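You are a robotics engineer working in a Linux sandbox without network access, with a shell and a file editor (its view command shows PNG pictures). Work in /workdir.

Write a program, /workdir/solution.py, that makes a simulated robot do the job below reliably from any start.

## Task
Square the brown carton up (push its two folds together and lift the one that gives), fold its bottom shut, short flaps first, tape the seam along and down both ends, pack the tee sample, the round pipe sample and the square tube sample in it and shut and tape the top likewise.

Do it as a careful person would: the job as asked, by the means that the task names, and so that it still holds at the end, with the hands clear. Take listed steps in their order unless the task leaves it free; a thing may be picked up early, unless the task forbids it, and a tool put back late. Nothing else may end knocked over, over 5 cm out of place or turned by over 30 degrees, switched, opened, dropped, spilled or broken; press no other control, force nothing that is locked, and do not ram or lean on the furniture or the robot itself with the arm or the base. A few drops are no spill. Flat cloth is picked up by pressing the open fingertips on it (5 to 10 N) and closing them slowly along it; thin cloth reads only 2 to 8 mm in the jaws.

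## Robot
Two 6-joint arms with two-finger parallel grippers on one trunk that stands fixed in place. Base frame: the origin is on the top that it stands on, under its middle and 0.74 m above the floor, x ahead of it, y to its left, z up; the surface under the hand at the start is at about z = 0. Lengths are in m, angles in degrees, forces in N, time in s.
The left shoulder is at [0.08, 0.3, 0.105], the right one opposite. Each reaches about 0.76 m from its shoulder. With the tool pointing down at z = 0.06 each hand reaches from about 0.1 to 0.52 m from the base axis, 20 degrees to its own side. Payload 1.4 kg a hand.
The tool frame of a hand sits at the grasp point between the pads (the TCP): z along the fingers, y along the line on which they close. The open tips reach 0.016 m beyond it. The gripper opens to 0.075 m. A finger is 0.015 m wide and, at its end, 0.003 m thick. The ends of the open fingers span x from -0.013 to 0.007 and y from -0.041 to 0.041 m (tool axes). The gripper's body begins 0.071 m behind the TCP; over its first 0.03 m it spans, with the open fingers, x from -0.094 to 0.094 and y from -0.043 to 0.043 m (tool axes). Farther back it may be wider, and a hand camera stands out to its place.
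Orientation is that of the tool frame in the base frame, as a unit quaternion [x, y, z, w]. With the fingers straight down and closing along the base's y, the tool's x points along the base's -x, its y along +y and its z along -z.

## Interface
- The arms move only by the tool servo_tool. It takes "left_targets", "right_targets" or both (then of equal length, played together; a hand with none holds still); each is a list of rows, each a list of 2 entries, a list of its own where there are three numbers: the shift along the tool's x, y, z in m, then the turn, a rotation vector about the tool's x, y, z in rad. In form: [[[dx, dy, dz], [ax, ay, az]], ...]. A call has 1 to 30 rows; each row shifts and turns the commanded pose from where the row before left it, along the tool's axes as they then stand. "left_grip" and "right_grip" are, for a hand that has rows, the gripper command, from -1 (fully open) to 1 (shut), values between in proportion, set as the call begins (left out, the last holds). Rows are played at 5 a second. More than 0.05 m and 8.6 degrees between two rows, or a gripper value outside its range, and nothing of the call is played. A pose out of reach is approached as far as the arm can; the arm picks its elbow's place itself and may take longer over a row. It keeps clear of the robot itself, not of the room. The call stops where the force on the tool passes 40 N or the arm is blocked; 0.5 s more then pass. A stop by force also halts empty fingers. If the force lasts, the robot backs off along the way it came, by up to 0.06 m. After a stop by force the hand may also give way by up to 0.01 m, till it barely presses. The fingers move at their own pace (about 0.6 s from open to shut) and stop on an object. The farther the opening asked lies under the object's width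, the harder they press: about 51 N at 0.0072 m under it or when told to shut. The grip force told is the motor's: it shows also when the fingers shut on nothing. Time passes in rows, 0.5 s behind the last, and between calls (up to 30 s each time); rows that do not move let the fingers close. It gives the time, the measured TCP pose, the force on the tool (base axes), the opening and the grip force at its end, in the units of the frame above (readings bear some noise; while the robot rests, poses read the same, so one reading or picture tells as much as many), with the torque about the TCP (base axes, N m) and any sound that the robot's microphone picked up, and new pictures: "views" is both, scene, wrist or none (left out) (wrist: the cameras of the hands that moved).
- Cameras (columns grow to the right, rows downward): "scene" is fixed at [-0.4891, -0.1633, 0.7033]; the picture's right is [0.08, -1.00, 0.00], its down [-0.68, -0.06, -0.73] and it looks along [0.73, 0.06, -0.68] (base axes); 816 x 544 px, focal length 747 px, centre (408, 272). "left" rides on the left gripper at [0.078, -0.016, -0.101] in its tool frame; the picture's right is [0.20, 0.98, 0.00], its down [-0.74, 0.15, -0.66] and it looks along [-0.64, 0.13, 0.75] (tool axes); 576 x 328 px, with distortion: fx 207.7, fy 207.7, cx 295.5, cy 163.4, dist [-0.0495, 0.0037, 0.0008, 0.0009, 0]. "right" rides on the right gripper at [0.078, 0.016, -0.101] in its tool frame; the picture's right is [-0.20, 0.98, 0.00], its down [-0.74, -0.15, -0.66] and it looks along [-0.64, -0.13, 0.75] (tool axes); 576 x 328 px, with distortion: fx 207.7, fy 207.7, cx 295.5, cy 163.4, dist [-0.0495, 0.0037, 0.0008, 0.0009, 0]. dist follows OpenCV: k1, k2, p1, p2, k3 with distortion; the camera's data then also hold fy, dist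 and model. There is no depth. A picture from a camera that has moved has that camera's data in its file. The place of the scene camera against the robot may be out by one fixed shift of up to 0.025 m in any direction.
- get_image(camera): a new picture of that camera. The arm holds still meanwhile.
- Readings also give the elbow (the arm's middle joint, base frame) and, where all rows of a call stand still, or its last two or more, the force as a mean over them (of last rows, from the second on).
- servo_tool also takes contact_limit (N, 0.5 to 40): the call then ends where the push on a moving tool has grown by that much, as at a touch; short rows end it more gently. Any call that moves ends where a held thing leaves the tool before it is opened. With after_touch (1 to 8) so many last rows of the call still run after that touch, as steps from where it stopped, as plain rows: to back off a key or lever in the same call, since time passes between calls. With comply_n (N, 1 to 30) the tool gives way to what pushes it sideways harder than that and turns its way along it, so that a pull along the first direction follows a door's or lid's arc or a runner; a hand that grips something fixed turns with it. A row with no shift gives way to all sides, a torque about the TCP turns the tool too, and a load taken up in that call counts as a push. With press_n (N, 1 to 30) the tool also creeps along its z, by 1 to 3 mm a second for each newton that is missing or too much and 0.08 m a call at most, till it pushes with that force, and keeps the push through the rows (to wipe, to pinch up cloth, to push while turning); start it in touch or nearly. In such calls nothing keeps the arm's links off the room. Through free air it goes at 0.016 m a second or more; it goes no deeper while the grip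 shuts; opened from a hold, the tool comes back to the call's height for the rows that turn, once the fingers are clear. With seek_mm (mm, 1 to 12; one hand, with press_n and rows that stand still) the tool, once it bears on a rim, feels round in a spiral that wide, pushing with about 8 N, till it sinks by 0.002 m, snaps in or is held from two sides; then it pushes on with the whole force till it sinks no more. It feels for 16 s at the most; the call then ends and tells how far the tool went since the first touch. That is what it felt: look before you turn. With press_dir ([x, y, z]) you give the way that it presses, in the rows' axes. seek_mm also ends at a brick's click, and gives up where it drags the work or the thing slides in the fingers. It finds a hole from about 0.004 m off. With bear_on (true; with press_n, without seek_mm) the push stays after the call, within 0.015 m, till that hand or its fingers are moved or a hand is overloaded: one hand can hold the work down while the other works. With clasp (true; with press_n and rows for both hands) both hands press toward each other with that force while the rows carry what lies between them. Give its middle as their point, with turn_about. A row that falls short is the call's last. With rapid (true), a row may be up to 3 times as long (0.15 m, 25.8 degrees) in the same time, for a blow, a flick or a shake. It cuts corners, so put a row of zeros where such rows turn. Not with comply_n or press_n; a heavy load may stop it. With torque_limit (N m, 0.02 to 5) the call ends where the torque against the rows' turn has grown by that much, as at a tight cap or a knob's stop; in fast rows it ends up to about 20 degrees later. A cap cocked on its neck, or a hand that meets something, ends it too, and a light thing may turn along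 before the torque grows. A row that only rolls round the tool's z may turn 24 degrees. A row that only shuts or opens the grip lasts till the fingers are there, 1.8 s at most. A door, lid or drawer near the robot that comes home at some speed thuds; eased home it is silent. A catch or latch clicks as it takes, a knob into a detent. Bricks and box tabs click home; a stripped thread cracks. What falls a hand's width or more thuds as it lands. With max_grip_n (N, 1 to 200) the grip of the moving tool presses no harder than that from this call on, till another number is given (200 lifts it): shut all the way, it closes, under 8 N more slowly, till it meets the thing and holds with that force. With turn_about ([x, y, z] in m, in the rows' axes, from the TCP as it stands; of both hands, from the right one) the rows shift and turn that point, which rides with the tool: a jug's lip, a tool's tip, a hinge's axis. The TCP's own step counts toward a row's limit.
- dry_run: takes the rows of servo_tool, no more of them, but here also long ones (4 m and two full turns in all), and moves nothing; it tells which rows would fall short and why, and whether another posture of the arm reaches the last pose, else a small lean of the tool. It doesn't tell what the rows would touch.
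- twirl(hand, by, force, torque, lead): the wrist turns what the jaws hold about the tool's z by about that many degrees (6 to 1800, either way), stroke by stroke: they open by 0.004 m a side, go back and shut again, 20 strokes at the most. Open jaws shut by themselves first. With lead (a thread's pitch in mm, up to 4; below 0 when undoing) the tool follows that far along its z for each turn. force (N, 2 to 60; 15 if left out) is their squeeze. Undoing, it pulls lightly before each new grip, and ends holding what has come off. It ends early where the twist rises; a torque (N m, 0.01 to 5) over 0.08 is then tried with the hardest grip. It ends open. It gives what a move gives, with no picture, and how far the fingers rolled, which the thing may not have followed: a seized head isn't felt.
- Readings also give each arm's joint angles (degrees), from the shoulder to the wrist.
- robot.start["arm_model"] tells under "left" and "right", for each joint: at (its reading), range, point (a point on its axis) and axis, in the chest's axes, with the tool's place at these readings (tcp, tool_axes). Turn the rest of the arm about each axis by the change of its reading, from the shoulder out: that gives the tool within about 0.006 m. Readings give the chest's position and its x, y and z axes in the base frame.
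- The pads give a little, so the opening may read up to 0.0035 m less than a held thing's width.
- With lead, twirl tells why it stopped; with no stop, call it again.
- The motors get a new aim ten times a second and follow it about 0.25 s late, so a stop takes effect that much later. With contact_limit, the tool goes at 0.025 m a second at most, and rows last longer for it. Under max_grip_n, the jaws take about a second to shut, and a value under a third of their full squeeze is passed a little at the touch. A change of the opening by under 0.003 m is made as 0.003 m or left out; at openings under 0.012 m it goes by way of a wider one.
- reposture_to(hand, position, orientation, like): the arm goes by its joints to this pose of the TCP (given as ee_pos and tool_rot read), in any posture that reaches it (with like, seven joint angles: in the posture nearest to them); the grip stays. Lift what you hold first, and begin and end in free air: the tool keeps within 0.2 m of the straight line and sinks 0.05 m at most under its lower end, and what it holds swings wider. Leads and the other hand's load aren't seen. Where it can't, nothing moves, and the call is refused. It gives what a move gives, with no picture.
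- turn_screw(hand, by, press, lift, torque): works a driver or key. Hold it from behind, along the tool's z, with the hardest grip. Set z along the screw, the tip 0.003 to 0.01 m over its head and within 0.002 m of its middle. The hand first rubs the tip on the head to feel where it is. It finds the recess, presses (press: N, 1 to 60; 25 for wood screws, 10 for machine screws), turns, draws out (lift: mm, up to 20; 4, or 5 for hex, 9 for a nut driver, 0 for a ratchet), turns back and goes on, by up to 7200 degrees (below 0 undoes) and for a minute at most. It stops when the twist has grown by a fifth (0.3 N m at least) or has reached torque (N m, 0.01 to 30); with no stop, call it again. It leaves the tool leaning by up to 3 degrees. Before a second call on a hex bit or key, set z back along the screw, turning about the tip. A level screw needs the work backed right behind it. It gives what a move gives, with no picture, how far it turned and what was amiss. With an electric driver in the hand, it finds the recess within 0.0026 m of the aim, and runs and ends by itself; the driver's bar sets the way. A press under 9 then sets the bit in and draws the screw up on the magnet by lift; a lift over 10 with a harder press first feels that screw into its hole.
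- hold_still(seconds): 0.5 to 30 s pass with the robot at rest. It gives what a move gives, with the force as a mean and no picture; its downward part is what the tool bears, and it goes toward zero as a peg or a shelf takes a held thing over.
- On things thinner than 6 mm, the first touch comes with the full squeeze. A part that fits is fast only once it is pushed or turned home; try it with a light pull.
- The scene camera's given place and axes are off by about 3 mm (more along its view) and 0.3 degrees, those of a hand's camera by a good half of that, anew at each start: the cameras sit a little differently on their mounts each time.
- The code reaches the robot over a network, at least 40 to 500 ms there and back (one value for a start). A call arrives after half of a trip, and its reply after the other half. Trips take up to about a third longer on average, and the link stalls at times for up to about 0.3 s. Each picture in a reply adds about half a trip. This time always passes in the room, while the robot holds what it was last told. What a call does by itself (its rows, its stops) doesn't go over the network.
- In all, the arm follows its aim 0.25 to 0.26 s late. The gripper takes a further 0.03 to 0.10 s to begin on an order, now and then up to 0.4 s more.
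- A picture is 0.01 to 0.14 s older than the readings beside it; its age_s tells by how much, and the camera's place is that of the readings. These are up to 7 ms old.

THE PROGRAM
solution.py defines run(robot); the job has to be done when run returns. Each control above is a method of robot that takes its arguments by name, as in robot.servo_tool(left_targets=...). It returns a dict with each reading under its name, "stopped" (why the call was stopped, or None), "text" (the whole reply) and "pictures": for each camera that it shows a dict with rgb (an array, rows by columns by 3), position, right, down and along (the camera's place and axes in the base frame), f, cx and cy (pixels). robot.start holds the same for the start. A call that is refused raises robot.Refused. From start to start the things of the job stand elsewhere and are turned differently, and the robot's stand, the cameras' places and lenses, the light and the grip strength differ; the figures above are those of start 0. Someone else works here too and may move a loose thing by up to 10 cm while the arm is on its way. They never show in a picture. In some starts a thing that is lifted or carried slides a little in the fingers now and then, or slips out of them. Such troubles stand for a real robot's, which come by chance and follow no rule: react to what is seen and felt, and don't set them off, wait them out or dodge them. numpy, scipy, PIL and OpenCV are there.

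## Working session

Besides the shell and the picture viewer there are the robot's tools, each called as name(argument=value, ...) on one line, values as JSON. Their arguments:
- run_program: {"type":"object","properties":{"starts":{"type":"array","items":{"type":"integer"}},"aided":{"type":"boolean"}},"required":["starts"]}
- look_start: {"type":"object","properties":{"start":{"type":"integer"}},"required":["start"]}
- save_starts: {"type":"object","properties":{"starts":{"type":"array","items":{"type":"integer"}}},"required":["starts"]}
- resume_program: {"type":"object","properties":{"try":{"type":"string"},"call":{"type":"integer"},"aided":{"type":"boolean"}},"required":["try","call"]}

Start 0 reads:
time: 0.0
left_ee_pos: [0.3089, 0.2932, 0.1789]
left_tool_rot: [-0.001, 0.968, -0.011, 0.251]
left_wrist_force: [-0.2, -0.3, 0.3]
left_moment: [-0.03, -0.01, -0.02]
left_finger_gap: 0.0749
left_gripper_force: 0.1
left_joint angles: [0.9, -21.0, 0.0, 111.2, 60.8, 89.3, 1.2]
left_elbow: [-0.0141, 0.301, 0.352]
right_ee_pos: [0.3983, -0.2935, 0.1235]
right_tool_rot: [0.002, 1.0, 0.008, -0.004]
right_wrist_force: [-0.1, -0.1, -0.4]
right_moment: [0.0, 0.0, -0.01]
right_finger_gap: 0.0749
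right_gripper_force: 0.1
right_joint angles: [0.6, 25.3, 0.0, 74.0, 81.2, 89.1, 0.9]
right_elbow: [0.193, -0.2991, 0.3441]
chest position: [0.0001, -0.0001, 0.105]
chest axes: [[1.0, 0.0, 0.0], [0.0, 1.0, 0.0], [0.0, 0.0, 1.0]]
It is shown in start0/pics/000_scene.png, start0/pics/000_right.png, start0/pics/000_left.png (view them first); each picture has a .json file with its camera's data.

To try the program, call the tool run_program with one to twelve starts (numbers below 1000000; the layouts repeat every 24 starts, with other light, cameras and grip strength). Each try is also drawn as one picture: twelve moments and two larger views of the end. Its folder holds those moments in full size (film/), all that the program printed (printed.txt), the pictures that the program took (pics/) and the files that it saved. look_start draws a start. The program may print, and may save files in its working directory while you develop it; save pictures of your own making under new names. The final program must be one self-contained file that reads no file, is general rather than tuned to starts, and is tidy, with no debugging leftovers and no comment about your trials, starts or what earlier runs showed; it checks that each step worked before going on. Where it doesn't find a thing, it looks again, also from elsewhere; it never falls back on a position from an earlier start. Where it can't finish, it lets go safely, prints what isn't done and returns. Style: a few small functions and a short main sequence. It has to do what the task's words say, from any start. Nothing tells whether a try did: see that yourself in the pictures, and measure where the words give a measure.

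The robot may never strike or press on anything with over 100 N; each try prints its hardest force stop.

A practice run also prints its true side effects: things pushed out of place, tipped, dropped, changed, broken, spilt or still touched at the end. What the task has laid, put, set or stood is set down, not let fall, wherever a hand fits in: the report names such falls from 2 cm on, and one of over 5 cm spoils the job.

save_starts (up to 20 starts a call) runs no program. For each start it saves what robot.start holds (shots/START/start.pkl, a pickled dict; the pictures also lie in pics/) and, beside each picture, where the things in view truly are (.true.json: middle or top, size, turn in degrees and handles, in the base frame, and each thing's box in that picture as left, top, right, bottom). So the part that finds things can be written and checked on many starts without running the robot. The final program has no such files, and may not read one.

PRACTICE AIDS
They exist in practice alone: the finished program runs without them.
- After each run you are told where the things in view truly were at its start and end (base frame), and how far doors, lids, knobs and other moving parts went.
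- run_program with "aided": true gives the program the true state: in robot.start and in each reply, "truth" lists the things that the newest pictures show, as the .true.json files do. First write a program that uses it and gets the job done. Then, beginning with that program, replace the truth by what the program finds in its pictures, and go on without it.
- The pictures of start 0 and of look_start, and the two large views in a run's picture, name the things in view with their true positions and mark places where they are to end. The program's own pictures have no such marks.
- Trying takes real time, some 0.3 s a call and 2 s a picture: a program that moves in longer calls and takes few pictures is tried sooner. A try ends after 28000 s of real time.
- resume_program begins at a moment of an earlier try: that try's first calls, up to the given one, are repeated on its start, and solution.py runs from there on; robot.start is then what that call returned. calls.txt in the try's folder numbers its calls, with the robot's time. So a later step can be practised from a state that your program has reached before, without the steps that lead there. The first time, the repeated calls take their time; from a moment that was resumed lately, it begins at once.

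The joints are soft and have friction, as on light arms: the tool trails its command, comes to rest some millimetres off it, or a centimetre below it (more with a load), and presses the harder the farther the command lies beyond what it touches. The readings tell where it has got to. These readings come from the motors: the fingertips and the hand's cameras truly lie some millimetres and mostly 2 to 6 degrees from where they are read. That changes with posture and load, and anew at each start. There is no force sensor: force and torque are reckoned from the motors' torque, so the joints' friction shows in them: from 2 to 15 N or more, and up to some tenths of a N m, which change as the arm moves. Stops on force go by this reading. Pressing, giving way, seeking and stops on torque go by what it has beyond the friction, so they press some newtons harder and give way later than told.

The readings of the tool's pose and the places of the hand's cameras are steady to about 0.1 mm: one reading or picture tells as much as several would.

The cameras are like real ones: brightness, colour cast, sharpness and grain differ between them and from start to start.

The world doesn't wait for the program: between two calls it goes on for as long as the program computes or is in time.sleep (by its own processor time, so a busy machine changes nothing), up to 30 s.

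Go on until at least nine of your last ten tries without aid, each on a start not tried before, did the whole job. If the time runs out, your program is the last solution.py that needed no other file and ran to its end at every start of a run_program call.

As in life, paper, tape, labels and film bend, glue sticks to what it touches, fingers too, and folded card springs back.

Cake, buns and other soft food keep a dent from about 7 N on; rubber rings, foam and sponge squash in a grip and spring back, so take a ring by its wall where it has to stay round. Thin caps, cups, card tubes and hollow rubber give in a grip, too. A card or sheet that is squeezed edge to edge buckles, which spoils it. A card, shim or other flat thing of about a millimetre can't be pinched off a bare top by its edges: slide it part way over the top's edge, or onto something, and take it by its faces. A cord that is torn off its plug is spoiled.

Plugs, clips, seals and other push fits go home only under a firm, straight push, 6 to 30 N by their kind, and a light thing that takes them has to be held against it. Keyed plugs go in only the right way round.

```bash
cd /workdir; ls -laR . | head -50; cat start0/pics/*.json; nproc; free -g; python3 -V; pip list 2>/dev/null | head -100
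```

```text
.:
total 16
drwxr-xr-x  4 agent agent 4096 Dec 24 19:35 .
drwxr-xr-x 22 root  root  4096 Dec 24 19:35 ..
drwxr-xr-x  2 agent agent 4096 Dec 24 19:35 pics
drwxr-xr-x  3 agent agent 4096 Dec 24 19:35 start0

./pics:
total 8
drwxr-xr-x 2 agent agent 4096 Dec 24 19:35 .
drwxr-xr-x 4 agent agent 4096 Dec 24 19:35 ..

./start0:
total 12
drwxr-xr-x 3 agent agent 4096 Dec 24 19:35 .
drwxr-xr-x 4 agent agent 4096 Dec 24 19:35 ..
drwxr-xr-x 2 agent agent 4096 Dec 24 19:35 pics

./start0/pics:
total 1160
drwxr-xr-x 2 agent agent   4096 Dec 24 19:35 .
drwxr-xr-x 3 agent agent   4096 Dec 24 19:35 ..
-rw-r--r-- 1 agent agent    276 Jan  1  1970 000_left.json
-rw-r--r-- 1 agent agent 241137 Jan  1  1970 000_left.png
-rw-r--r-- 1 agent agent    278 Jan  1  1970 000_right.json
-rw-r--r-- 1 agent agent 248002 Jan  1  1970 000_right.png
-rw-r--r-- 1 agent agent    199 Jan  1  1970 000_scene.json
-rw-r--r-- 1 agent agent 675030 Jan  1  1970 000_scene.png
{"position": [0.1917, 0.2788, 0.2291], "right": [-0.1757, 0.9773, -0.1186], "down": [0.3279, 0.1717, 0.929], "along": [0.9282, 0.1244, -0.3506], "f": 207.7, "cx": 295.5, "cy": 163.4, "fy": 207.7, "dist": [-0.0495, 0.0037, 0.0008, 0.0009, 0], "model": "radial", "age_s": 0.052}{"position": [0.3228, -0.2783, 0.2259], "right": [0.2067, 0.9783, 0.0137], "down": [0.7432, -0.1661, 0.6481], "along": [0.6363, -0.1238, -0.7615], "f": 207.7, "cx": 295.5, "cy": 163.4, "fy": 207.7, "dist": [-0.0495, 0.0037, 0.0008, 0.0009, 0], "model": "radial", "age_s": 0.036}{"position": [-0.4891, -0.1633, 0.7033], "right": [0.0845, -0.9964, 0.0], "down": [-0.6785, -0.0575, -0.7323], "along": [0.7297, 0.0619, -0.681], "f": 747.3, "cx": 408.0, "cy": 272.0, "age_s": 0.027}2
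               total        used        free      shared  buff/cache   available
Mem:               3           0           3           0           0           3
Swap:              0           0           0
Python 3.13.15
```

View /workdir/start0/pics/000_scene.png

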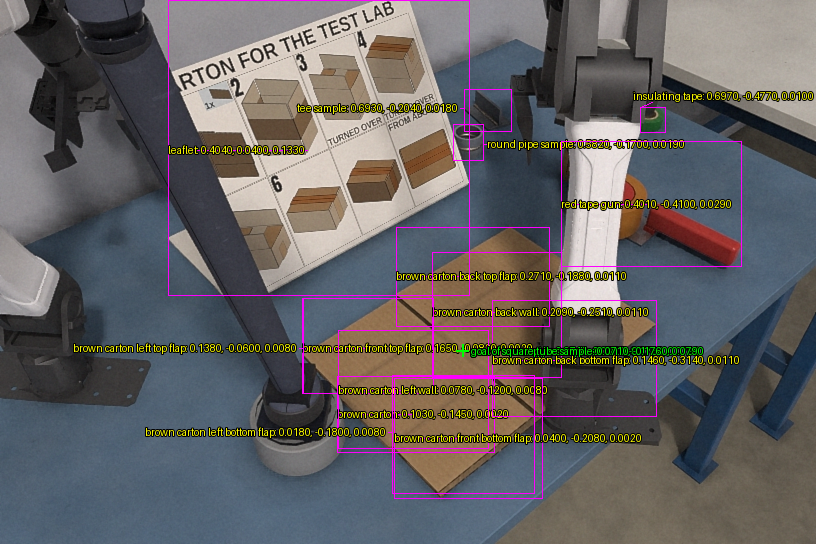

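View /workdir/start0/pics/000_right.png

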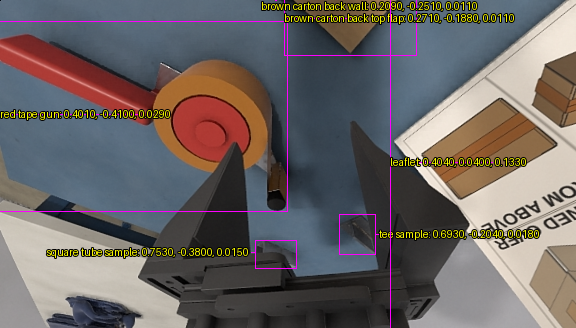

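View /workdir/start0/pics/000_left.png

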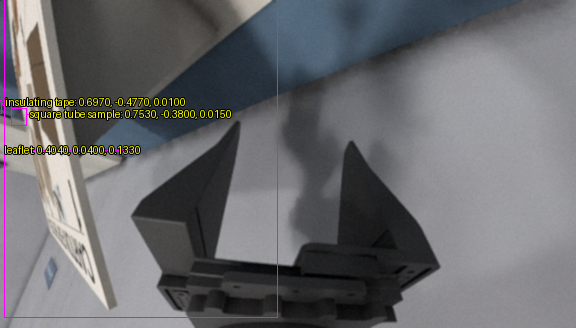

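save_starts(starts=[0,1,2,3,4,5,6,7,8,9,10,11,12,13,14,15,16,17,18,19])

```text
shots/0: start.pkl, pics/000_scene.true.json, pics/000_right.true.json, pics/000_left.true.json
shots/1: start.pkl, pics/000_scene.true.json, pics/000_right.true.json, pics/000_left.true.json
shots/2: start.pkl, pics/000_scene.true.json, pics/000_right.true.json, pics/000_left.true.json
shots/3: start.pkl, pics/000_scene.true.json, pics/000_right.true.json, pics/000_left.true.json
shots/4: start.pkl, pics/000_scene.true.json, pics/000_right.true.json, pics/000_left.true.json
shots/5: start.pkl, pics/000_scene.true.json, pics/000_right.true.json, pics/000_left.true.json
shots/6: start.pkl, pics/000_scene.true.json, pics/000_right.true.json, pics/000_left.true.json
shots/7: start.pkl, pics/000_scene.true.json, pics/000_right.true.json, pics/000_left.true.json
shots/8: start.pkl, pics/000_scene.true.json, pics/000_right.true.json, pics/000_left.true.json
shots/9: start.pkl, pics/000_scene.true.json, pics/000_right.true.json, pics/000_left.true.json
shots/10: start.pkl, pics/000_scene.true.json, pics/000_right.true.json, pics/000_left.true.json
shots/11: start.pkl, pics/000_scene.true.json, pics/000_right.true.json, pics/000_left.true.json
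shots/12: start.pkl, pics/000_scene.true.json, pics/000_right.true.json, pics/000_left.true.json
shots/13: start.pkl, pics/000_scene.true.json, pics/000_right.true.json, pics/000_left.true.json
shots/14: start.pkl, pics/000_scene.true.json, pics/000_right.true.json, pics/000_left.true.json
shots/15: start.pkl, pics/000_scene.true.json, pics/000_right.true.json, pics/000_left.true.json
shots/16: start.pkl, pics/000_scene.true.json, pics/000_right.true.json, pics/000_left.true.json
shots/17: start.pkl, pics/000_scene.true.json, pics/000_right.true.json, pics/000_left.true.json
shots/18: start.pkl, pics/000_scene.true.json, pics/000_right.true.json, pics/000_left.true.json
shots/19: start.pkl, pics/000_scene.true.json, pics/000_right.true.json, pics/000_left.true.json
```

save_starts(starts=[20,21,22,23])

```text
shots/20: start.pkl, pics/000_scene.true.json, pics/000_right.true.json, pics/000_left.true.json
start 21: the simulator could not run this start; take another
shots/22: start.pkl, pics/000_scene.true.json, pics/000_right.true.json, pics/000_left.true.json
shots/23: start.pkl, pics/000_scene.true.json, pics/000_right.true.json, pics/000_left.true.json
```

look_start(start=1)

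```text
time: 0.0
left_ee_pos: [0.2957, 0.2433, 0.1477]
left_tool_rot: [0.004, 1.0, -0.004, -0.014]
left_wrist_force: [0.5, 0.0, 0.8]
left_moment: [0.01, 0.0, -0.03]
left_finger_gap: 0.0749
left_gripper_force: 0.1
left_joint angles: [11.1, 4.4, 0.0, 95.2, 81.9, 89.3, 10.7]
left_elbow: [0.0991, 0.2921, 0.3681]
right_ee_pos: [0.1869, -0.6297, 0.1162]
right_tool_rot: [0.011, 1.0, -0.001, -0.004]
right_wrist_force: [-0.2, -0.8, -0.8]
right_moment: [0.0, -0.02, -0.01]
right_finger_gap: 0.0749
right_gripper_force: 0.0
right_joint angles: [-62.5, 22.4, 0.0, 79.7, 78.0, 90.5, -61.2]
right_elbow: [0.116, -0.407, 0.3489]
chest position: [0.0001, 0.0002, 0.105]
chest axes: [[1.0, 0.0, 0.0], [0.0, 1.0, 0.0], [0.0, 0.0, 1.0]]
pictures: runs/003_start1/pics/000_scene.png, runs/003_start1/pics/000_right.png, runs/003_start1/pics/000_left.png
```

```bash
cd /workdir; cat shots/0/pics/000_scene.true.json; echo; cat shots/0/pics/000_right.true.json; echo; python3 -c "
import pickle
d=pickle.load(open('shots/0/start.pkl','rb'))
for k,v in d.items():
    if k=='pictures':
        for c,p in v.items(): print(c,{a:(b if a!='rgb' else b.shape) for a,b in p.items()})
    else: print(k,repr(v))
"; python3 -c "import numpy,scipy,cv2,PIL;print(numpy.__version__,scipy.__version__,cv2.__version__,PIL.__version__)"; python3 -c "import mujoco"; python3 -c "import matplotlib"; which gcc g++ cc
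```

```text
{"time_s": 0.0, "things": [{"name": "brown carton", "centre": [0.103, -0.145, 0.002], "size": [0.22, 0.101, 0.004], "yaw": -45.0, "tilt": 0, "foot_top_z": [0.0, 0.004], "box": [337, 376, 494, 452]}, {"name": "tee sample", "centre": [0.693, -0.204, 0.018], "size": [0.08, 0.048, 0.036], "yaw": -148.0, "tilt": 0, "foot_top_z": [0.0, 0.036], "box": [464, 89, 511, 131]}, {"name": "brown carton inside", "top": [0.071, -0.176, 0.079], "size": [0.208, 0.138], "yaw": -45.0}, {"name": "round pipe sample", "centre": [0.582, -0.17, 0.019], "size": [0.048, 0.048, 0.038], "yaw": -133.0, "tilt": 0, "foot_top_z": [0.0, 0.038], "box": [453, 124, 483, 160]}, {"name": "square tube sample", "centre": [0.753, -0.38, 0.015], "size": [0.09, 0.03, 0.03], "yaw": 40.0, "tilt": 0, "foot_top_z": [0.0, 0.03]}, {"name": "red tape gun", "centre": [0.401, -0.41, 0.029], "size": [0.307, 0.125, 0.058], "yaw": 50.0, "tilt": 0, "foot_top_z": [0.0, 0.058], "handles": [[0.354, -0.492, 0.029]], "box": [561, 141, 741, 266]}, {"name": "brown carton back top flap", "centre": [0.271, -0.188, 0.011], "handles": [[0.292, -0.167, 0.011]], "moves": "turns", "axis": [-0.71, 0.71, 0.0], "pivot": [0.244, -0.215, 0.011], "now": 0.0, "shut_open": [90.0, 0.0], "box": [396, 227, 549, 326]}, {"name": "brown carton back wall", "centre": [0.209, -0.251, 0.011], "moves": "turns", "axis": [-0.71, -0.71, 0.0], "pivot": [0.286, -0.329, 0.009], "now": 178.0, "shut_open": [90.0, 0.0], "box": [432, 252, 561, 377]}, {"name": "brown carton back bottom flap", "centre": [0.146, -0.314, 0.011], "handles": [[0.15, -0.36, 0.011]], "moves": "turns", "axis": [0.71, -0.71, 0.0], "pivot": [0.173, -0.287, 0.011], "now": 0.0, "shut_open": [90.0, 0.0], "box": [492, 300, 656, 416]}, {"name": "leaflet", "centre": [0.404, 0.04, 0.133], "size":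 [0.42, 0.193, 0.265], "yaw": -44.0, "tilt": 0, "foot_top_z": [0.0, 0.265], "box": [168, 0, 469, 295]}, {"name": "brown carton front top flap", "centre": [0.165, -0.082, 0.002], "handles": [[0.186, -0.061, 0.002]], "moves": "turns", "axis": [0.71, -0.71, 0.0], "pivot": [0.138, -0.109, 0.002], "now": 0.0, "shut_open": [90.0, 0.0], "box": [302, 298, 433, 393]}, {"name": "insulating tape", "centre": [0.697, -0.477, 0.01], "size": [0.062, 0.062, 0.019], "yaw": -51.0, "tilt": 0, "foot_top_z": [0.0, 0.019], "box": [640, 107, 665, 132]}, {"name": "brown carton left top flap", "centre": [0.138, -0.06, 0.008], "handles": [[0.159, -0.039, 0.008]], "moves": "turns", "axis": [-0.71, 0.71, -0.03], "pivot": [0.111, -0.087, 0.008], "now": 0.0, "shut_open": [90.0, 0.0], "box": [303, 298, 433, 393]}, {"name": "brown carton left wall", "centre": [0.078, -0.12, 0.008], "moves": "turns", "axis": [-0.71, -0.71, 0.0], "pivot": [0.131, -0.173, 0.009], "now": 2.0, "shut_open": [90.0, 0.0], "box": [338, 330, 488, 448]}, {"name": "brown carton front bottom flap", "centre": [0.04, -0.208, 0.002], "handles": [[-0.007, -0.204, 0.002]], "moves": "turns", "axis": [-0.71, 0.71, 0.0], "pivot": [0.067, -0.181, 0.002], "now": 0.0, "shut_open": [90.0, 0.0], "box": [394, 378, 542, 498]}, {"name": "brown carton left bottom flap", "centre": [0.018, -0.18, 0.008], "handles": [[0.014, -0.218, 0.009]], "moves": "turns", "axis": [0.71, -0.71, 0.03], "pivot": [0.045, -0.153, 0.008], "now": 0.0, "shut_open": [90.0, 0.0], "box": [392, 375, 534, 493]}]}
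{"time_s": 0.0, "things": [{"name": "brown carton", "centre": [0.103, -0.145, 0.002], "size": [0.22, 0.101, 0.004], "yaw": -45.0, "tilt": 0, "foot_top_z": [0.0, 0.004]}, {"name": "tee sample", "centre": [0.693, -0.204, 0.018], "size": [0.08, 0.048, 0.036], "yaw": -148.0, "tilt": 0, "foot_top_z": [0.0, 0.036], "box": [339, 214, 375, 254]}, {"name": "brown carton inside", "top": [0.071, -0.176, 0.079], "size": [0.208, 0.138], "yaw": -45.0}, {"name": "round pipe sample", "centre": [0.582, -0.17, 0.019], "size": [0.048, 0.048, 0.038], "yaw": -133.0, "tilt": 0, "foot_top_z": [0.0, 0.038]}, {"name": "square tube sample", "centre": [0.753, -0.38, 0.015], "size": [0.09, 0.03, 0.03], "yaw": 40.0, "tilt": 0, "foot_top_z": [0.0, 0.03], "box": [255, 240, 296, 268]}, {"name": "red tape gun", "centre": [0.401, -0.41, 0.029], "size": [0.307, 0.125, 0.058], "yaw": 50.0, "tilt": 0, "foot_top_z": [0.0, 0.058], "handles": [[0.354, -0.492, 0.029]], "box": [-8, 21, 287, 211]}, {"name": "brown carton back top flap", "centre": [0.271, -0.188, 0.011], "handles": [[0.292, -0.167, 0.011]], "moves": "turns", "axis": [-0.71, 0.71, 0.0], "pivot": [0.244, -0.215, 0.011], "now": 0.0, "shut_open": [90.0, 0.0], "box": [284, -22, 416, 55]}, {"name": "brown carton back wall", "centre": [0.209, -0.251, 0.011], "moves": "turns", "axis": [-0.71, -0.71, 0.0], "pivot": [0.286, -0.329, 0.009], "now": 178.0, "shut_open": [90.0, 0.0], "box": [261, -22, 292, -4]}, {"name": "brown carton back bottom flap", "centre": [0.146, -0.314, 0.011], "handles": [[0.15, -0.36, 0.011]], "moves": "turns", "axis": [0.71, -0.71, 0.0], "pivot": [0.173, -0.287, 0.011], "now": 0.0, "shut_open": [90.0, 0.0]}, {"name": "leaflet", "centre": [0.404, 0.04, 0.133], "size": [0.42, 0.193, 0.265], "yaw": -44.0, "tilt": 0, "foot_top_z": [0.0,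 0.265], "box": [390, -20, 595, 348]}, {"name": "brown carton front top flap", "centre": [0.165, -0.082, 0.002], "handles": [[0.186, -0.061, 0.002]], "moves": "turns", "axis": [0.71, -0.71, 0.0], "pivot": [0.138, -0.109, 0.002], "now": 0.0, "shut_open": [90.0, 0.0]}, {"name": "insulating tape", "centre": [0.697, -0.477, 0.01], "size": [0.062, 0.062, 0.019], "yaw": -51.0, "tilt": 0, "foot_top_z": [0.0, 0.019]}, {"name": "brown carton left top flap", "centre": [0.138, -0.06, 0.008], "handles": [[0.159, -0.039, 0.008]], "moves": "turns", "axis": [-0.71, 0.71, -0.03], "pivot": [0.111, -0.087, 0.008], "now": 0.0, "shut_open": [90.0, 0.0]}, {"name": "brown carton left wall", "centre": [0.078, -0.12, 0.008], "moves": "turns", "axis": [-0.71, -0.71, 0.0], "pivot": [0.131, -0.173, 0.009], "now": 2.0, "shut_open": [90.0, 0.0]}, {"name": "brown carton front bottom flap", "centre": [0.04, -0.208, 0.002], "handles": [[-0.007, -0.204, 0.002]], "moves": "turns", "axis": [-0.71, 0.71, 0.0], "pivot": [0.067, -0.181, 0.002], "now": 0.0, "shut_open": [90.0, 0.0]}, {"name": "brown carton left bottom flap", "centre": [0.018, -0.18, 0.008], "handles": [[0.014, -0.218, 0.009]], "moves": "turns", "axis": [0.71, -0.71, 0.03], "pivot": [0.045, -0.153, 0.008], "now": 0.0, "shut_open": [90.0, 0.0]}]}
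stopped None
text 'time: 0.0\nleft_ee_pos: [0.3089, 0.2932, 0.1789]\nleft_tool_rot: [-0.001, 0.968, -0.011, 0.251]\nleft_wrist_force: [-0.2, -0.3, 0.3]\nleft_moment: [-0.03, -0.01, -0.02]\nleft_finger_gap: 0.0749\nleft_gripper_force: 0.1\nleft_joint angles: [0.9, -21.0, 0.0, 111.2, 60.8, 89.3, 1.2]\nleft_elbow: [-0.0141, 0.301, 0.352]\nright_ee_pos: [0.3983, -0.2935, 0.1235]\nright_tool_rot: [0.002, 1.0, 0.008, -0.004]\nright_wrist_force: [-0.1, -0.1, -0.4]\nright_moment: [0.0, 0.0, -0.01]\nright_finger_gap: 0.0749\nright_gripper_force: 0.1\nright_joint angles: [0.6, 25.3, 0.0, 74.0, 81.2, 89.1, 0.9]\nright_elbow: [0.193, -0.2991, 0.3441]\nchest position: [0.0001, -0.0001, 0.105]\nchest axes: [[1.0, 0.0, 0.0], [0.0, 1.0, 0.0], [0.0, 0.0, 1.0]]'
time 0.0
left_ee_pos [0.3089, 0.2932, 0.1789]
left_tool_rot [-0.001, 0.968, -0.011, 0.251]
left_wrist_force [-0.2, -0.3, 0.3]
left_moment [-0.03, -0.01, -0.02]
left_finger_gap 0.0749
left_gripper_force 0.1
left_joint angles [0.9, -21.0, 0.0, 111.2, 60.8, 89.3, 1.2]
left_elbow [-0.0141, 0.301, 0.352]
right_ee_pos [0.3983, -0.2935, 0.1235]
right_tool_rot [0.002, 1.0, 0.008, -0.004]
right_wrist_force [-0.1, -0.1, -0.4]
right_moment [0.0, 0.0, -0.01]
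right_finger_gap 0.0749
right_gripper_force 0.1
right_joint angles [0.6, 25.3, 0.0, 74.0, 81.2, 89.1, 0.9]
right_elbow [0.193, -0.2991, 0.3441]
chest position [0.0001, -0.0001, 0.105]
chest axes [[1.0, 0.0, 0.0], [0.0, 1.0, 0.0], [0.0, 0.0, 1.0]]
scene {'position': array([-0.4891, -0.1633,  0.7033]), 'right': array([ 0.0845, -0.9964,  0.    ]), 'down': array([-0.6785, -0.0575, -0.7323]), 'along': array([ 0.7297,  0.0619, -0.681 ]), 'f': 747.3, 'cx': 408.0, 'cy': 272.0, 'age_s': 0.027, 'rgb': (544, 816, 3)}
right {'position': array([ 0.3228, -0.2783,  0.2259]), 'right': array([0.2067, 0.9783, 0.0137]), 'down': array([ 0.7432, -0.1661,  0.6481]), 'along': array([ 0.6363, -0.1238, -0.7615]), 'f': 207.7, 'cx': 295.5, 'cy': 163.4, 'fy': 207.7, 'dist': array([-0.0495,  0.0037,  0.0008,  0.0009,  0.    ]), 'model': 'radial', 'age_s': 0.036, 'rgb': (328, 576, 3)}
left {'position': array([0.1917, 0.2788, 0.2291]), 'right': array([-0.1757,  0.9773, -0.1186]), 'down': array([0.3279, 0.1717, 0.929 ]), 'along': array([ 0.9282,  0.1244, -0.3506]), 'f': 207.7, 'cx': 295.5, 'cy': 163.4, 'fy': 207.7, 'dist': array([-0.0495,  0.0037,  0.0008,  0.0009,  0.    ]), 'model': 'radial', 'age_s': 0.052, 'rgb': (328, 576, 3)}
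arm_model {'left': {'at': [0.88, -20.95, 0.0, 111.2, 60.76, 89.3, 1.2], 'range': [[-148.0, 173.0], [-88.0, 118.0], [0.0, 0.0], [2.0, 175.0], [-88.0, 88.0], [2.0, 178.0], [-118.0, 118.0]], 'point': [[0.06, 0.3, -0.0409], [0.08, 0.2997, 0.0], [0.08, 0.2997, 0.0], [-0.0144, 0.3011, 0.2466], [0.2308, 0.2973, 0.3055], [0.3012, 0.2963, 0.2599], [0.2838, 0.2961, 0.2099]], 'axis': [[0.0, 0.0, -1.0], [0.0154, 0.9999, 0.0], [0.0, 0.0, 0.0], [0.0154, 0.9999, 0.0], [0.0154, 0.9999, 0.0], [0.8746, -0.0134, 0.4847], [-0.4844, 0.0197, 0.8746]], 'slides': [False, False, False, False, False, False, False], 'tcp': [0.3088, 0.2932, 0.074], 'tool_axes': [[-0.8748, -0.0075, -0.4844], [0.003, 0.9998, -0.0209], [0.4844, -0.0197, -0.8746]]}, 'right': {'at': [0.6, 25.29, 0.0, 73.97, 81.22, 89.11, 0.88], 'range': [[-148.0, 173.0], [-88.0, 118.0], [0.0, 0.0], [2.0, 175.0], [-88.0, 88.0], [2.0, 178.0], [-118.0, 118.0]], 'point': [[0.06, -0.3, -0.0409], [0.08, -0.2998, 0.0], [0.08, -0.2998, 0.0], [0.1928, -0.2986, 0.2387], [0.4442, -0.2959, 0.2585], [0.4831, -0.2956, 0.1842], [0.4433, -0.2954, 0.1492]], 'axis': [[0.0, 0.0, 1.0], [-0.0105, 0.9999, 0.0], [0.0, 0.0, 0.0], [-0.0105, 0.9999, 0.0], [-0.0105, 0.9999, 0.0], [-0.9999, -0.0105, 0.0084], [-0.0085, 0.0155, -0.9998]], 'slides': [False, False, False, False, False, False, False], 'tcp': [0.3982, -0.2932, 0.0186], 'tool_axes': [[-1.0, 0.0049, 0.0086], [0.005, 0.9999, 0.0155], [-0.0085, 0.0155, -0.9998]]}}
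2.3.5 1.16.1 4.12.0 12.3.0Traceback (most recent call last):
  File "<string>", line 1, in <module>
    import matplotlib
ModuleNotFoundError: No module named 'matplotlib'
which: no gcc in (/usr/local/sbin:/usr/local/bin:/usr/sbin:/usr/bin:/sbin:/bin)
which: no g++ in (/usr/local/sbin:/usr/local/bin:/usr/sbin:/usr/bin:/sbin:/bin)
which: no cc in (/usr/local/sbin:/usr/local/bin:/usr/sbin:/usr/bin:/sbin:/bin)
```

View /workdir/runs/003_start1/pics/000_scene.png

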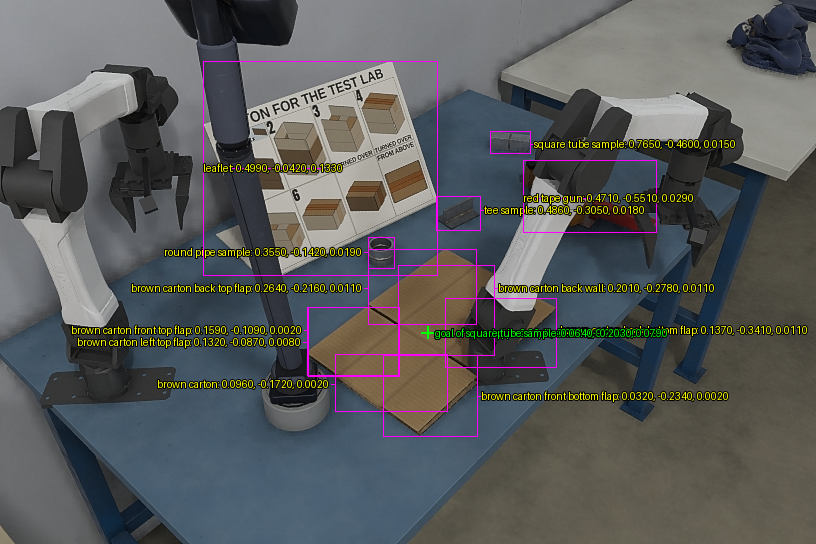

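```bash
cd /workdir; mkdir -p dev viz; cat > dev/mont.py <<'E'
import pickle,cv2,numpy as np,json,os
S=[s for s in range(24) if os.path.exists(f'shots/{s}/start.pkl')]
for k in range(0,len(S),6):
    ims=[]
    for s in S[k:k+6]:
        d=pickle.load(open(f'shots/{s}/start.pkl','rb'))
        im=d['pictures']['scene']['rgb'][:,:,::-1].copy()
        cv2.putText(im,str(s),(10,30),0,1,(0,255,255),2)
        ims.append(im)
    while len(ims)<6: ims.append(ims[0]*0)
    cv2.imwrite(f'viz/m{k//6}.png',np.vstack([np.hstack(ims[i:i+2]) for i in (0,2,4)]))
for s in S:
    d=pickle.load(open(f'shots/{s}/start.pkl','rb'))
    T={}
    for c in ('scene','left','right'):
        for t in json.load(open(f'shots/{s}/pics/000_{c}.true.json'))['things']: T[t['name']]=t
    print('---',s,'L',d['left_ee_pos'],'R',d['right_ee_pos'],'cam',d['pictures']['scene']['position'],d['pictures']['scene']['f'], d['arm_model']['right']['point'][0],d['arm_model']['left']['point'][0])
    print('   '+' | '.join(f"{n[:12]} {t.get('centre',t.get('top'))[:2]} {t.get('yaw')} {t['size'] if 'carton' in n else ''}" for n,t in sorted(T.items()) if 'flap' not in n and 'wall' not in n))
E
python3 dev/mont.py
```

```text
--- 0 L [0.3089, 0.2932, 0.1789] R [0.3983, -0.2935, 0.1235] cam [-0.4891 -0.1633  0.7033] 747.3 [0.06, -0.3, -0.0409] [0.06, 0.3, -0.0409]
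   brown carton [0.103, -0.145] -45.0 [0.22, 0.101, 0.004] | brown carton [0.071, -0.176] -45.0 [0.208, 0.138] | insulating t [0.697, -0.477] -51.0  | leaflet [0.404, 0.04] -44.0  | red tape gun [0.401, -0.41] 50.0  | round pipe s [0.582, -0.17] -133.0  | square tube  [0.753, -0.38] 40.0  | tee sample [0.693, -0.204] -148.0 
--- 1 L [0.2957, 0.2433, 0.1477] R [0.1869, -0.6297, 0.1162] cam [-0.7718 -0.1341  0.893 ] 747.3 [0.06, -0.3, -0.0409] [0.06, 0.3, -0.0409]
   brown carton [0.096, -0.172] -45.0 [0.22, 0.101, 0.004] | brown carton [0.064, -0.203] -45.0 [0.208, 0.138] | leaflet [0.499, -0.042] -54.0  | red tape gun [0.471, -0.551] 50.0  | round pipe s [0.355, -0.142] 141.0  | square tube  [0.765, -0.46] -106.0  | tee sample [0.486, -0.305] 126.0 
--- 2 L [0.3877, 0.2185, 0.1257] R [0.3985, -0.2934, 0.1215] cam [-0.3258 -0.29    0.849 ] 681.0 [0.06, -0.3, -0.0409] [0.06, 0.3, -0.0409]
   brown carton [0.127, -0.162] -49.0 [0.22, 0.101, 0.004] | brown carton [0.093, -0.192] -49.0 [0.208, 0.138] | insulating t [0.732, -0.513] -51.0  | leaflet [0.356, 0.05] -33.0  | red tape gun [0.436, -0.445] 50.0  | round pipe s [0.562, -0.283] -63.0  | square tube  [0.789, -0.232] 58.0  | tee sample [0.682, -0.295] 40.0 
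--- 3 L [0.309, 0.2939, 0.1799] R [0.3984, -0.2931, 0.1325] cam [-1.0051  0.0737  1.2261] 747.3 [0.06, -0.3, -0.0409] [0.06, 0.3, -0.0409]
   brown carton [0.103, -0.145] -45.0 [0.22, 0.101, 0.004] | brown carton [0.071, -0.176] -45.0 [0.208, 0.138] | insulating t [0.697, -0.477] -51.0  | leaflet [0.404, 0.044] -45.0  | red tape gun [0.401, -0.41] 50.0  | round pipe s [0.634, -0.385] 24.0  | square tube  [0.807, -0.35] 139.0  | tee sample [0.602, -0.254] 140.0 
--- 4 L [0.3088, 0.2939, 0.1789] R [0.3983, -0.2935, 0.1209] cam [-0.69   -0.2277  1.016 ] 747.3 [0.06, -0.3, -0.0409] [0.06, 0.3, -0.0409]
   brown carton [0.103, -0.145] -45.0 [0.22, 0.101, 0.004] | brown carton [0.071, -0.176] -45.0 [0.208, 0.138] | insulating t [0.697, -0.477] -51.0  | leaflet [0.403, 0.041] -44.0  | red tape gun [0.401, -0.41] 50.0  | round pipe s [0.319, -0.12] -164.0  | square tube  [0.663, -0.305] -29.0  | tee sample [0.677, -0.174] 154.0 
--- 5 L [0.3088, 0.2945, 0.1779] R [0.3983, -0.2928, 0.11] cam [-0.2487 -0.0649  0.9368] 710.2 [0.06, -0.3, -0.0409] [0.06, 0.3, -0.0409]
   brown carton [0.103, -0.145] -45.0 [0.22, 0.101, 0.004] | brown carton [0.071, -0.176] -45.0 [0.208, 0.138] | insulating t [0.697, -0.477] -51.0  | leaflet [0.406, 0.042] -45.0  | red tape gun [0.401, -0.41] 50.0  | round pipe s [0.605, -0.156] 136.0  | square tube  [0.684, -0.361] 122.0  | tee sample [0.629, -0.254] 137.0 
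--- 6 L [0.3001, 0.2417, 0.295] R [0.3976, -0.2945, 0.1242] cam [-0.4731 -0.0046  0.6684] 657.9 [0.06, -0.3, -0.0409] [0.06, 0.3, -0.0409]
   brown carton [0.122, -0.18] -42.0 [0.22, 0.101, 0.004] | brown carton [0.092, -0.213] -42.0 [0.208, 0.138] | insulating t [0.697, -0.477] -51.0  | leaflet [0.396, 0.066] -40.0  | red tape gun [0.401, -0.41] 50.0  | round pipe s [0.369, -0.138] 59.0  | square tube  [0.687, -0.201] 175.0  | tee sample [0.618, -0.309] 47.0 
--- 7 L [0.3092, 0.2932, 0.1795] R [0.3988, -0.2941, 0.1122] cam [-0.4782  0.0368  0.6387] 652.7 [0.06, -0.3, -0.0409] [0.06, 0.3, -0.0409]
   brown carton [0.103, -0.145] -45.0 [0.22, 0.101, 0.004] | brown carton [0.071, -0.176] -45.0 [0.208, 0.138] | insulating t [0.697, -0.477] -51.0  | leaflet [0.404, 0.041] -44.0  | red tape gun [0.401, -0.41] 50.0  | round pipe s [0.704, -0.38] -41.0  | square tube  [0.536, -0.214] 77.0  | tee sample [0.787, -0.224] 150.0 
--- 8 L [0.3087, 0.2944, 0.1796] R [0.3988, -0.2931, 0.1358] cam [-0.4425  0.0164  0.7117] 673.3 [0.06, -0.3, -0.0409] [0.06, 0.3, -0.0409]
   brown carton [0.103, -0.145] -45.0 [0.22, 0.101, 0.004] | brown carton [0.071, -0.176] -45.0 [0.208, 0.138] | insulating t [0.697, -0.477] -51.0  | leaflet [0.404, 0.041] -44.0  | red tape gun [0.401, -0.41] 50.0  | round pipe s [0.579, -0.183] 93.0  | square tube  [0.622, -0.396] -114.0  | tee sample [0.752, -0.203] -171.0 
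--- 9 L [0.2983, 0.2404, 0.1164] R [0.3985, -0.294, 0.1209] cam [-0.4109 -0.3643  1.1833] 747.3 [0.06, -0.3, -0.0409] [0.06, 0.3, -0.0409]
   brown carton [0.093, -0.175] -67.0 [0.208, 0.138] | insulating t [0.697, -0.548] -51.0  | leaflet [0.422, 0.034] -35.0  | red tape gun [0.401, -0.48] 50.0  | round pipe s [0.685, -0.099] -132.0  | square tube  [0.608, -0.382] -66.0  | tee sample [0.608, -0.193] 140.0 
--- 10 L [0.398, 0.2935, 0.1164] R [0.1608, -0.5432, 0.1236] cam [-0.2303  0.4767  0.6961] 747.3 [0.06, -0.3, -0.0409] [0.06, 0.3, -0.0409]
   brown carton [0.205, -0.009] -107.0 [0.22, 0.101, 0.004] | brown carton [0.162, 0.004] -107.0 [0.208, 0.138] | insulating t [0.305, -0.78] -96.0  | red tape gun [0.144, -0.523] 5.0  | round pipe s [0.307, -0.202] -15.0  | square tube  [0.308, -0.67] -78.0  | tee sample [0.463, -0.565] 131.0 
--- 11 L [0.3987, 0.2938, 0.1244] R [0.1609, -0.5438, 0.1239] cam [-0.1752  0.3782  0.9488] 659.3 [0.06, -0.3, -0.0409] [0.06, 0.3, -0.0409]
   brown carton [0.128, -0.005] -120.0 [0.208, 0.138] | insulating t [0.305, -0.78] -96.0  | leaflet [0.479, -0.259] -97.0  | red tape gun [0.144, -0.523] 5.0  | round pipe s [0.287, -0.393] 117.0  | square tube  [0.521, -0.652] 120.0  | tee sample [0.324, -0.66] 19.0 
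--- 12 L [0.3872, 0.2168, 0.1188] R [0.3989, -0.2936, 0.1211] cam [-0.6405 -0.0704  1.4497] 747.3 [0.06, -0.3, -0.0409] [0.06, 0.3, -0.0409]
   brown carton [0.145, -0.155] -72.0 [0.208, 0.138] | leaflet [0.466, 0.017] -43.0  | red tape gun [0.471, -0.48] 50.0  | round pipe s [0.749, -0.124] 77.0  | square tube  [0.68, -0.454] -110.0  | tee sample [0.763, -0.298] 95.0 
--- 13 L [0.2987, 0.2414, 0.1322] R [0.1873, -0.6306, 0.1161] cam [-0.5267 -0.4041  1.16  ] 747.3 [0.06, -0.3, -0.0409] [0.06, 0.3, -0.0409]
   brown carton [0.146, -0.148] -34.0 [0.22, 0.101, 0.004] | brown carton [0.121, -0.185] -34.0 [0.208, 0.138] | leaflet [0.392, 0.036] -32.0  | red tape gun [0.401, -0.48] 50.0  | round pipe s [0.582, -0.552] -111.0  | square tube  [0.754, -0.436] 39.0  | tee sample [0.566, -0.312] -29.0 
--- 14 L [0.3871, 0.2174, 0.1172] R [0.3979, -0.2937, 0.124] cam [-0.7144  0.3444  1.326 ] 747.3 [0.06, -0.3, -0.0409] [0.06, 0.3, -0.0409]
   brown carton [0.102, -0.175] -43.0 [0.22, 0.101, 0.004] | brown carton [0.071, -0.207] -43.0 [0.208, 0.138] | leaflet [0.44, -0.04] -61.0  | red tape gun [0.471, -0.48] 50.0  | round pipe s [0.668, -0.213] -50.0  | square tube  [0.721, -0.408] 76.0  | tee sample [0.768, -0.279] 177.0 
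--- 15 L [0.3872, 0.2184, 0.1244] R [0.398, -0.2943, 0.1214] cam [-0.7099 -0.3044  1.4655] 747.3 [0.06, -0.3, -0.0409] [0.06, 0.3, -0.0409]
   brown carton [0.137, -0.212] -45.0 [0.208, 0.138] | leaflet [0.512, -0.06] -39.0  | red tape gun [0.471, -0.48] 50.0  | round pipe s [0.609, -0.534] 117.0  | square tube  [0.749, -0.355] -9.0  | tee sample [0.76, -0.236] 112.0 
--- 16 L [0.2993, 0.2411, 0.1205] R [0.158, -0.5378, 0.1244] cam [-0.4372 -0.3536  1.2471] 747.3 [0.06, -0.3, -0.0409] [0.06, 0.3, -0.0409]
   brown carton [0.116, -0.204] -67.0 [0.208, 0.138] | leaflet [0.406, -0.022] -41.0  | red tape gun [0.471, -0.551] 50.0  | round pipe s [0.385, -0.269] -143.0  | square tube  [0.789, -0.465] -100.0  | tee sample [0.648, -0.331] -69.0 
--- 17 L [0.3087, 0.294, 0.1773] R [0.3984, -0.2932, 0.1209] cam [ 0.3131 -1.3187  1.4239] 747.3 [0.06, -0.3, -0.0409] [0.06, 0.3, -0.0409]
   leaflet [0.475, 0.077] -49.0  | red tape gun [0.471, -0.48] 50.0  | round pipe s [0.401, -0.194] 144.0  | square tube  [0.627, -0.312] 58.0  | tee sample [0.764, -0.163] 61.0 
--- 18 L [0.3086, 0.294, 0.179] R [0.3977, -0.2939, 0.1238] cam [-0.5319 -0.2332  1.2   ] 747.3 [0.06, -0.3, -0.0409] [0.06, 0.3, -0.0409]
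   brown carton [0.103, -0.145] -45.0 [0.22, 0.101, 0.004] | brown carton [0.071, -0.176] -45.0 [0.208, 0.138] | insulating t [0.697, -0.477] -51.0  | leaflet [0.404, 0.043] -45.0  | red tape gun [0.401, -0.41] 50.0  | round pipe s [0.556, -0.192] -145.0  | square tube  [0.817, -0.386] 170.0  | tee sample [0.685, -0.22] -121.0 
--- 19 L [0.301, 0.2333, 0.125] R [0.1878, -0.6301, 0.1171] cam [-0.2296 -0.1406  0.9383] 638.6 [0.06, -0.3, -0.0409] [0.06, 0.3, -0.0409]
   brown carton [0.099, -0.16] -46.0 [0.22, 0.101, 0.004] | brown carton [0.067, -0.191] -46.0 [0.208, 0.138] | leaflet [0.356, -0.046] -47.0  | red tape gun [0.401, -0.48] 50.0  | round pipe s [0.717, -0.244] 30.0  | square tube  [0.59, -0.347] -71.0  | tee sample [0.66, -0.415] 50.0 
--- 20 L [0.388, 0.22, 0.1349] R [0.399, -0.2939, 0.1215] cam [-0.7572 -0.5122  0.7953] 747.3 [0.06, -0.3, -0.0409] [0.06, 0.3, -0.0409]
   brown carton [0.109, -0.138] -43.0 [0.22, 0.101, 0.004] | brown carton [0.078, -0.171] -43.0 [0.208, 0.138] | insulating t [0.697, -0.477] -51.0  | leaflet [0.358, 0.043] -30.0  | red tape gun [0.401, -0.41] 50.0  | round pipe s [0.739, -0.4] -29.0  | square tube  [0.814, -0.338] 89.0  | tee sample [0.622, -0.245] 115.0 
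--- 22 L [0.3971, 0.2934, 0.1065] R [0.3058, -0.2948, 0.1245] cam [-0.1448  0.8252  0.9911] 747.3 [0.06, -0.3, -0.0409] [0.06, 0.3, -0.0409]
   brown carton [0.169, -0.023] -86.0 [0.22, 0.101, 0.004] | brown carton [0.125, -0.026] -86.0 [0.208, 0.138] | leaflet [0.48, -0.094] -106.0  | red tape gun [0.144, -0.523] 5.0  | round pipe s [0.296, -0.379] -35.0  | square tube  [0.408, -0.726] 46.0  | tee sample [0.478, -0.554] 84.0 
--- 23 L [0.2984, 0.2409, 0.1256] R [0.3987, -0.2934, 0.1216] cam [-0.6703  0.0477  1.5292] 747.3 [0.06, -0.3, -0.0409] [0.06, 0.3, -0.0409]
   brown carton [0.144, -0.195] -52.0 [0.22, 0.101, 0.004] | brown carton [0.109, -0.223] -52.0 [0.208, 0.138] | insulating t [0.697, -0.548] -51.0  | leaflet [0.33, 0.008] -58.0  | red tape gun [0.401, -0.48] 50.0  | round pipe s [0.549, -0.226] -20.0  | square tube  [0.594, -0.35] 104.0  | tee sample [0.812, -0.411] 51.0 
```

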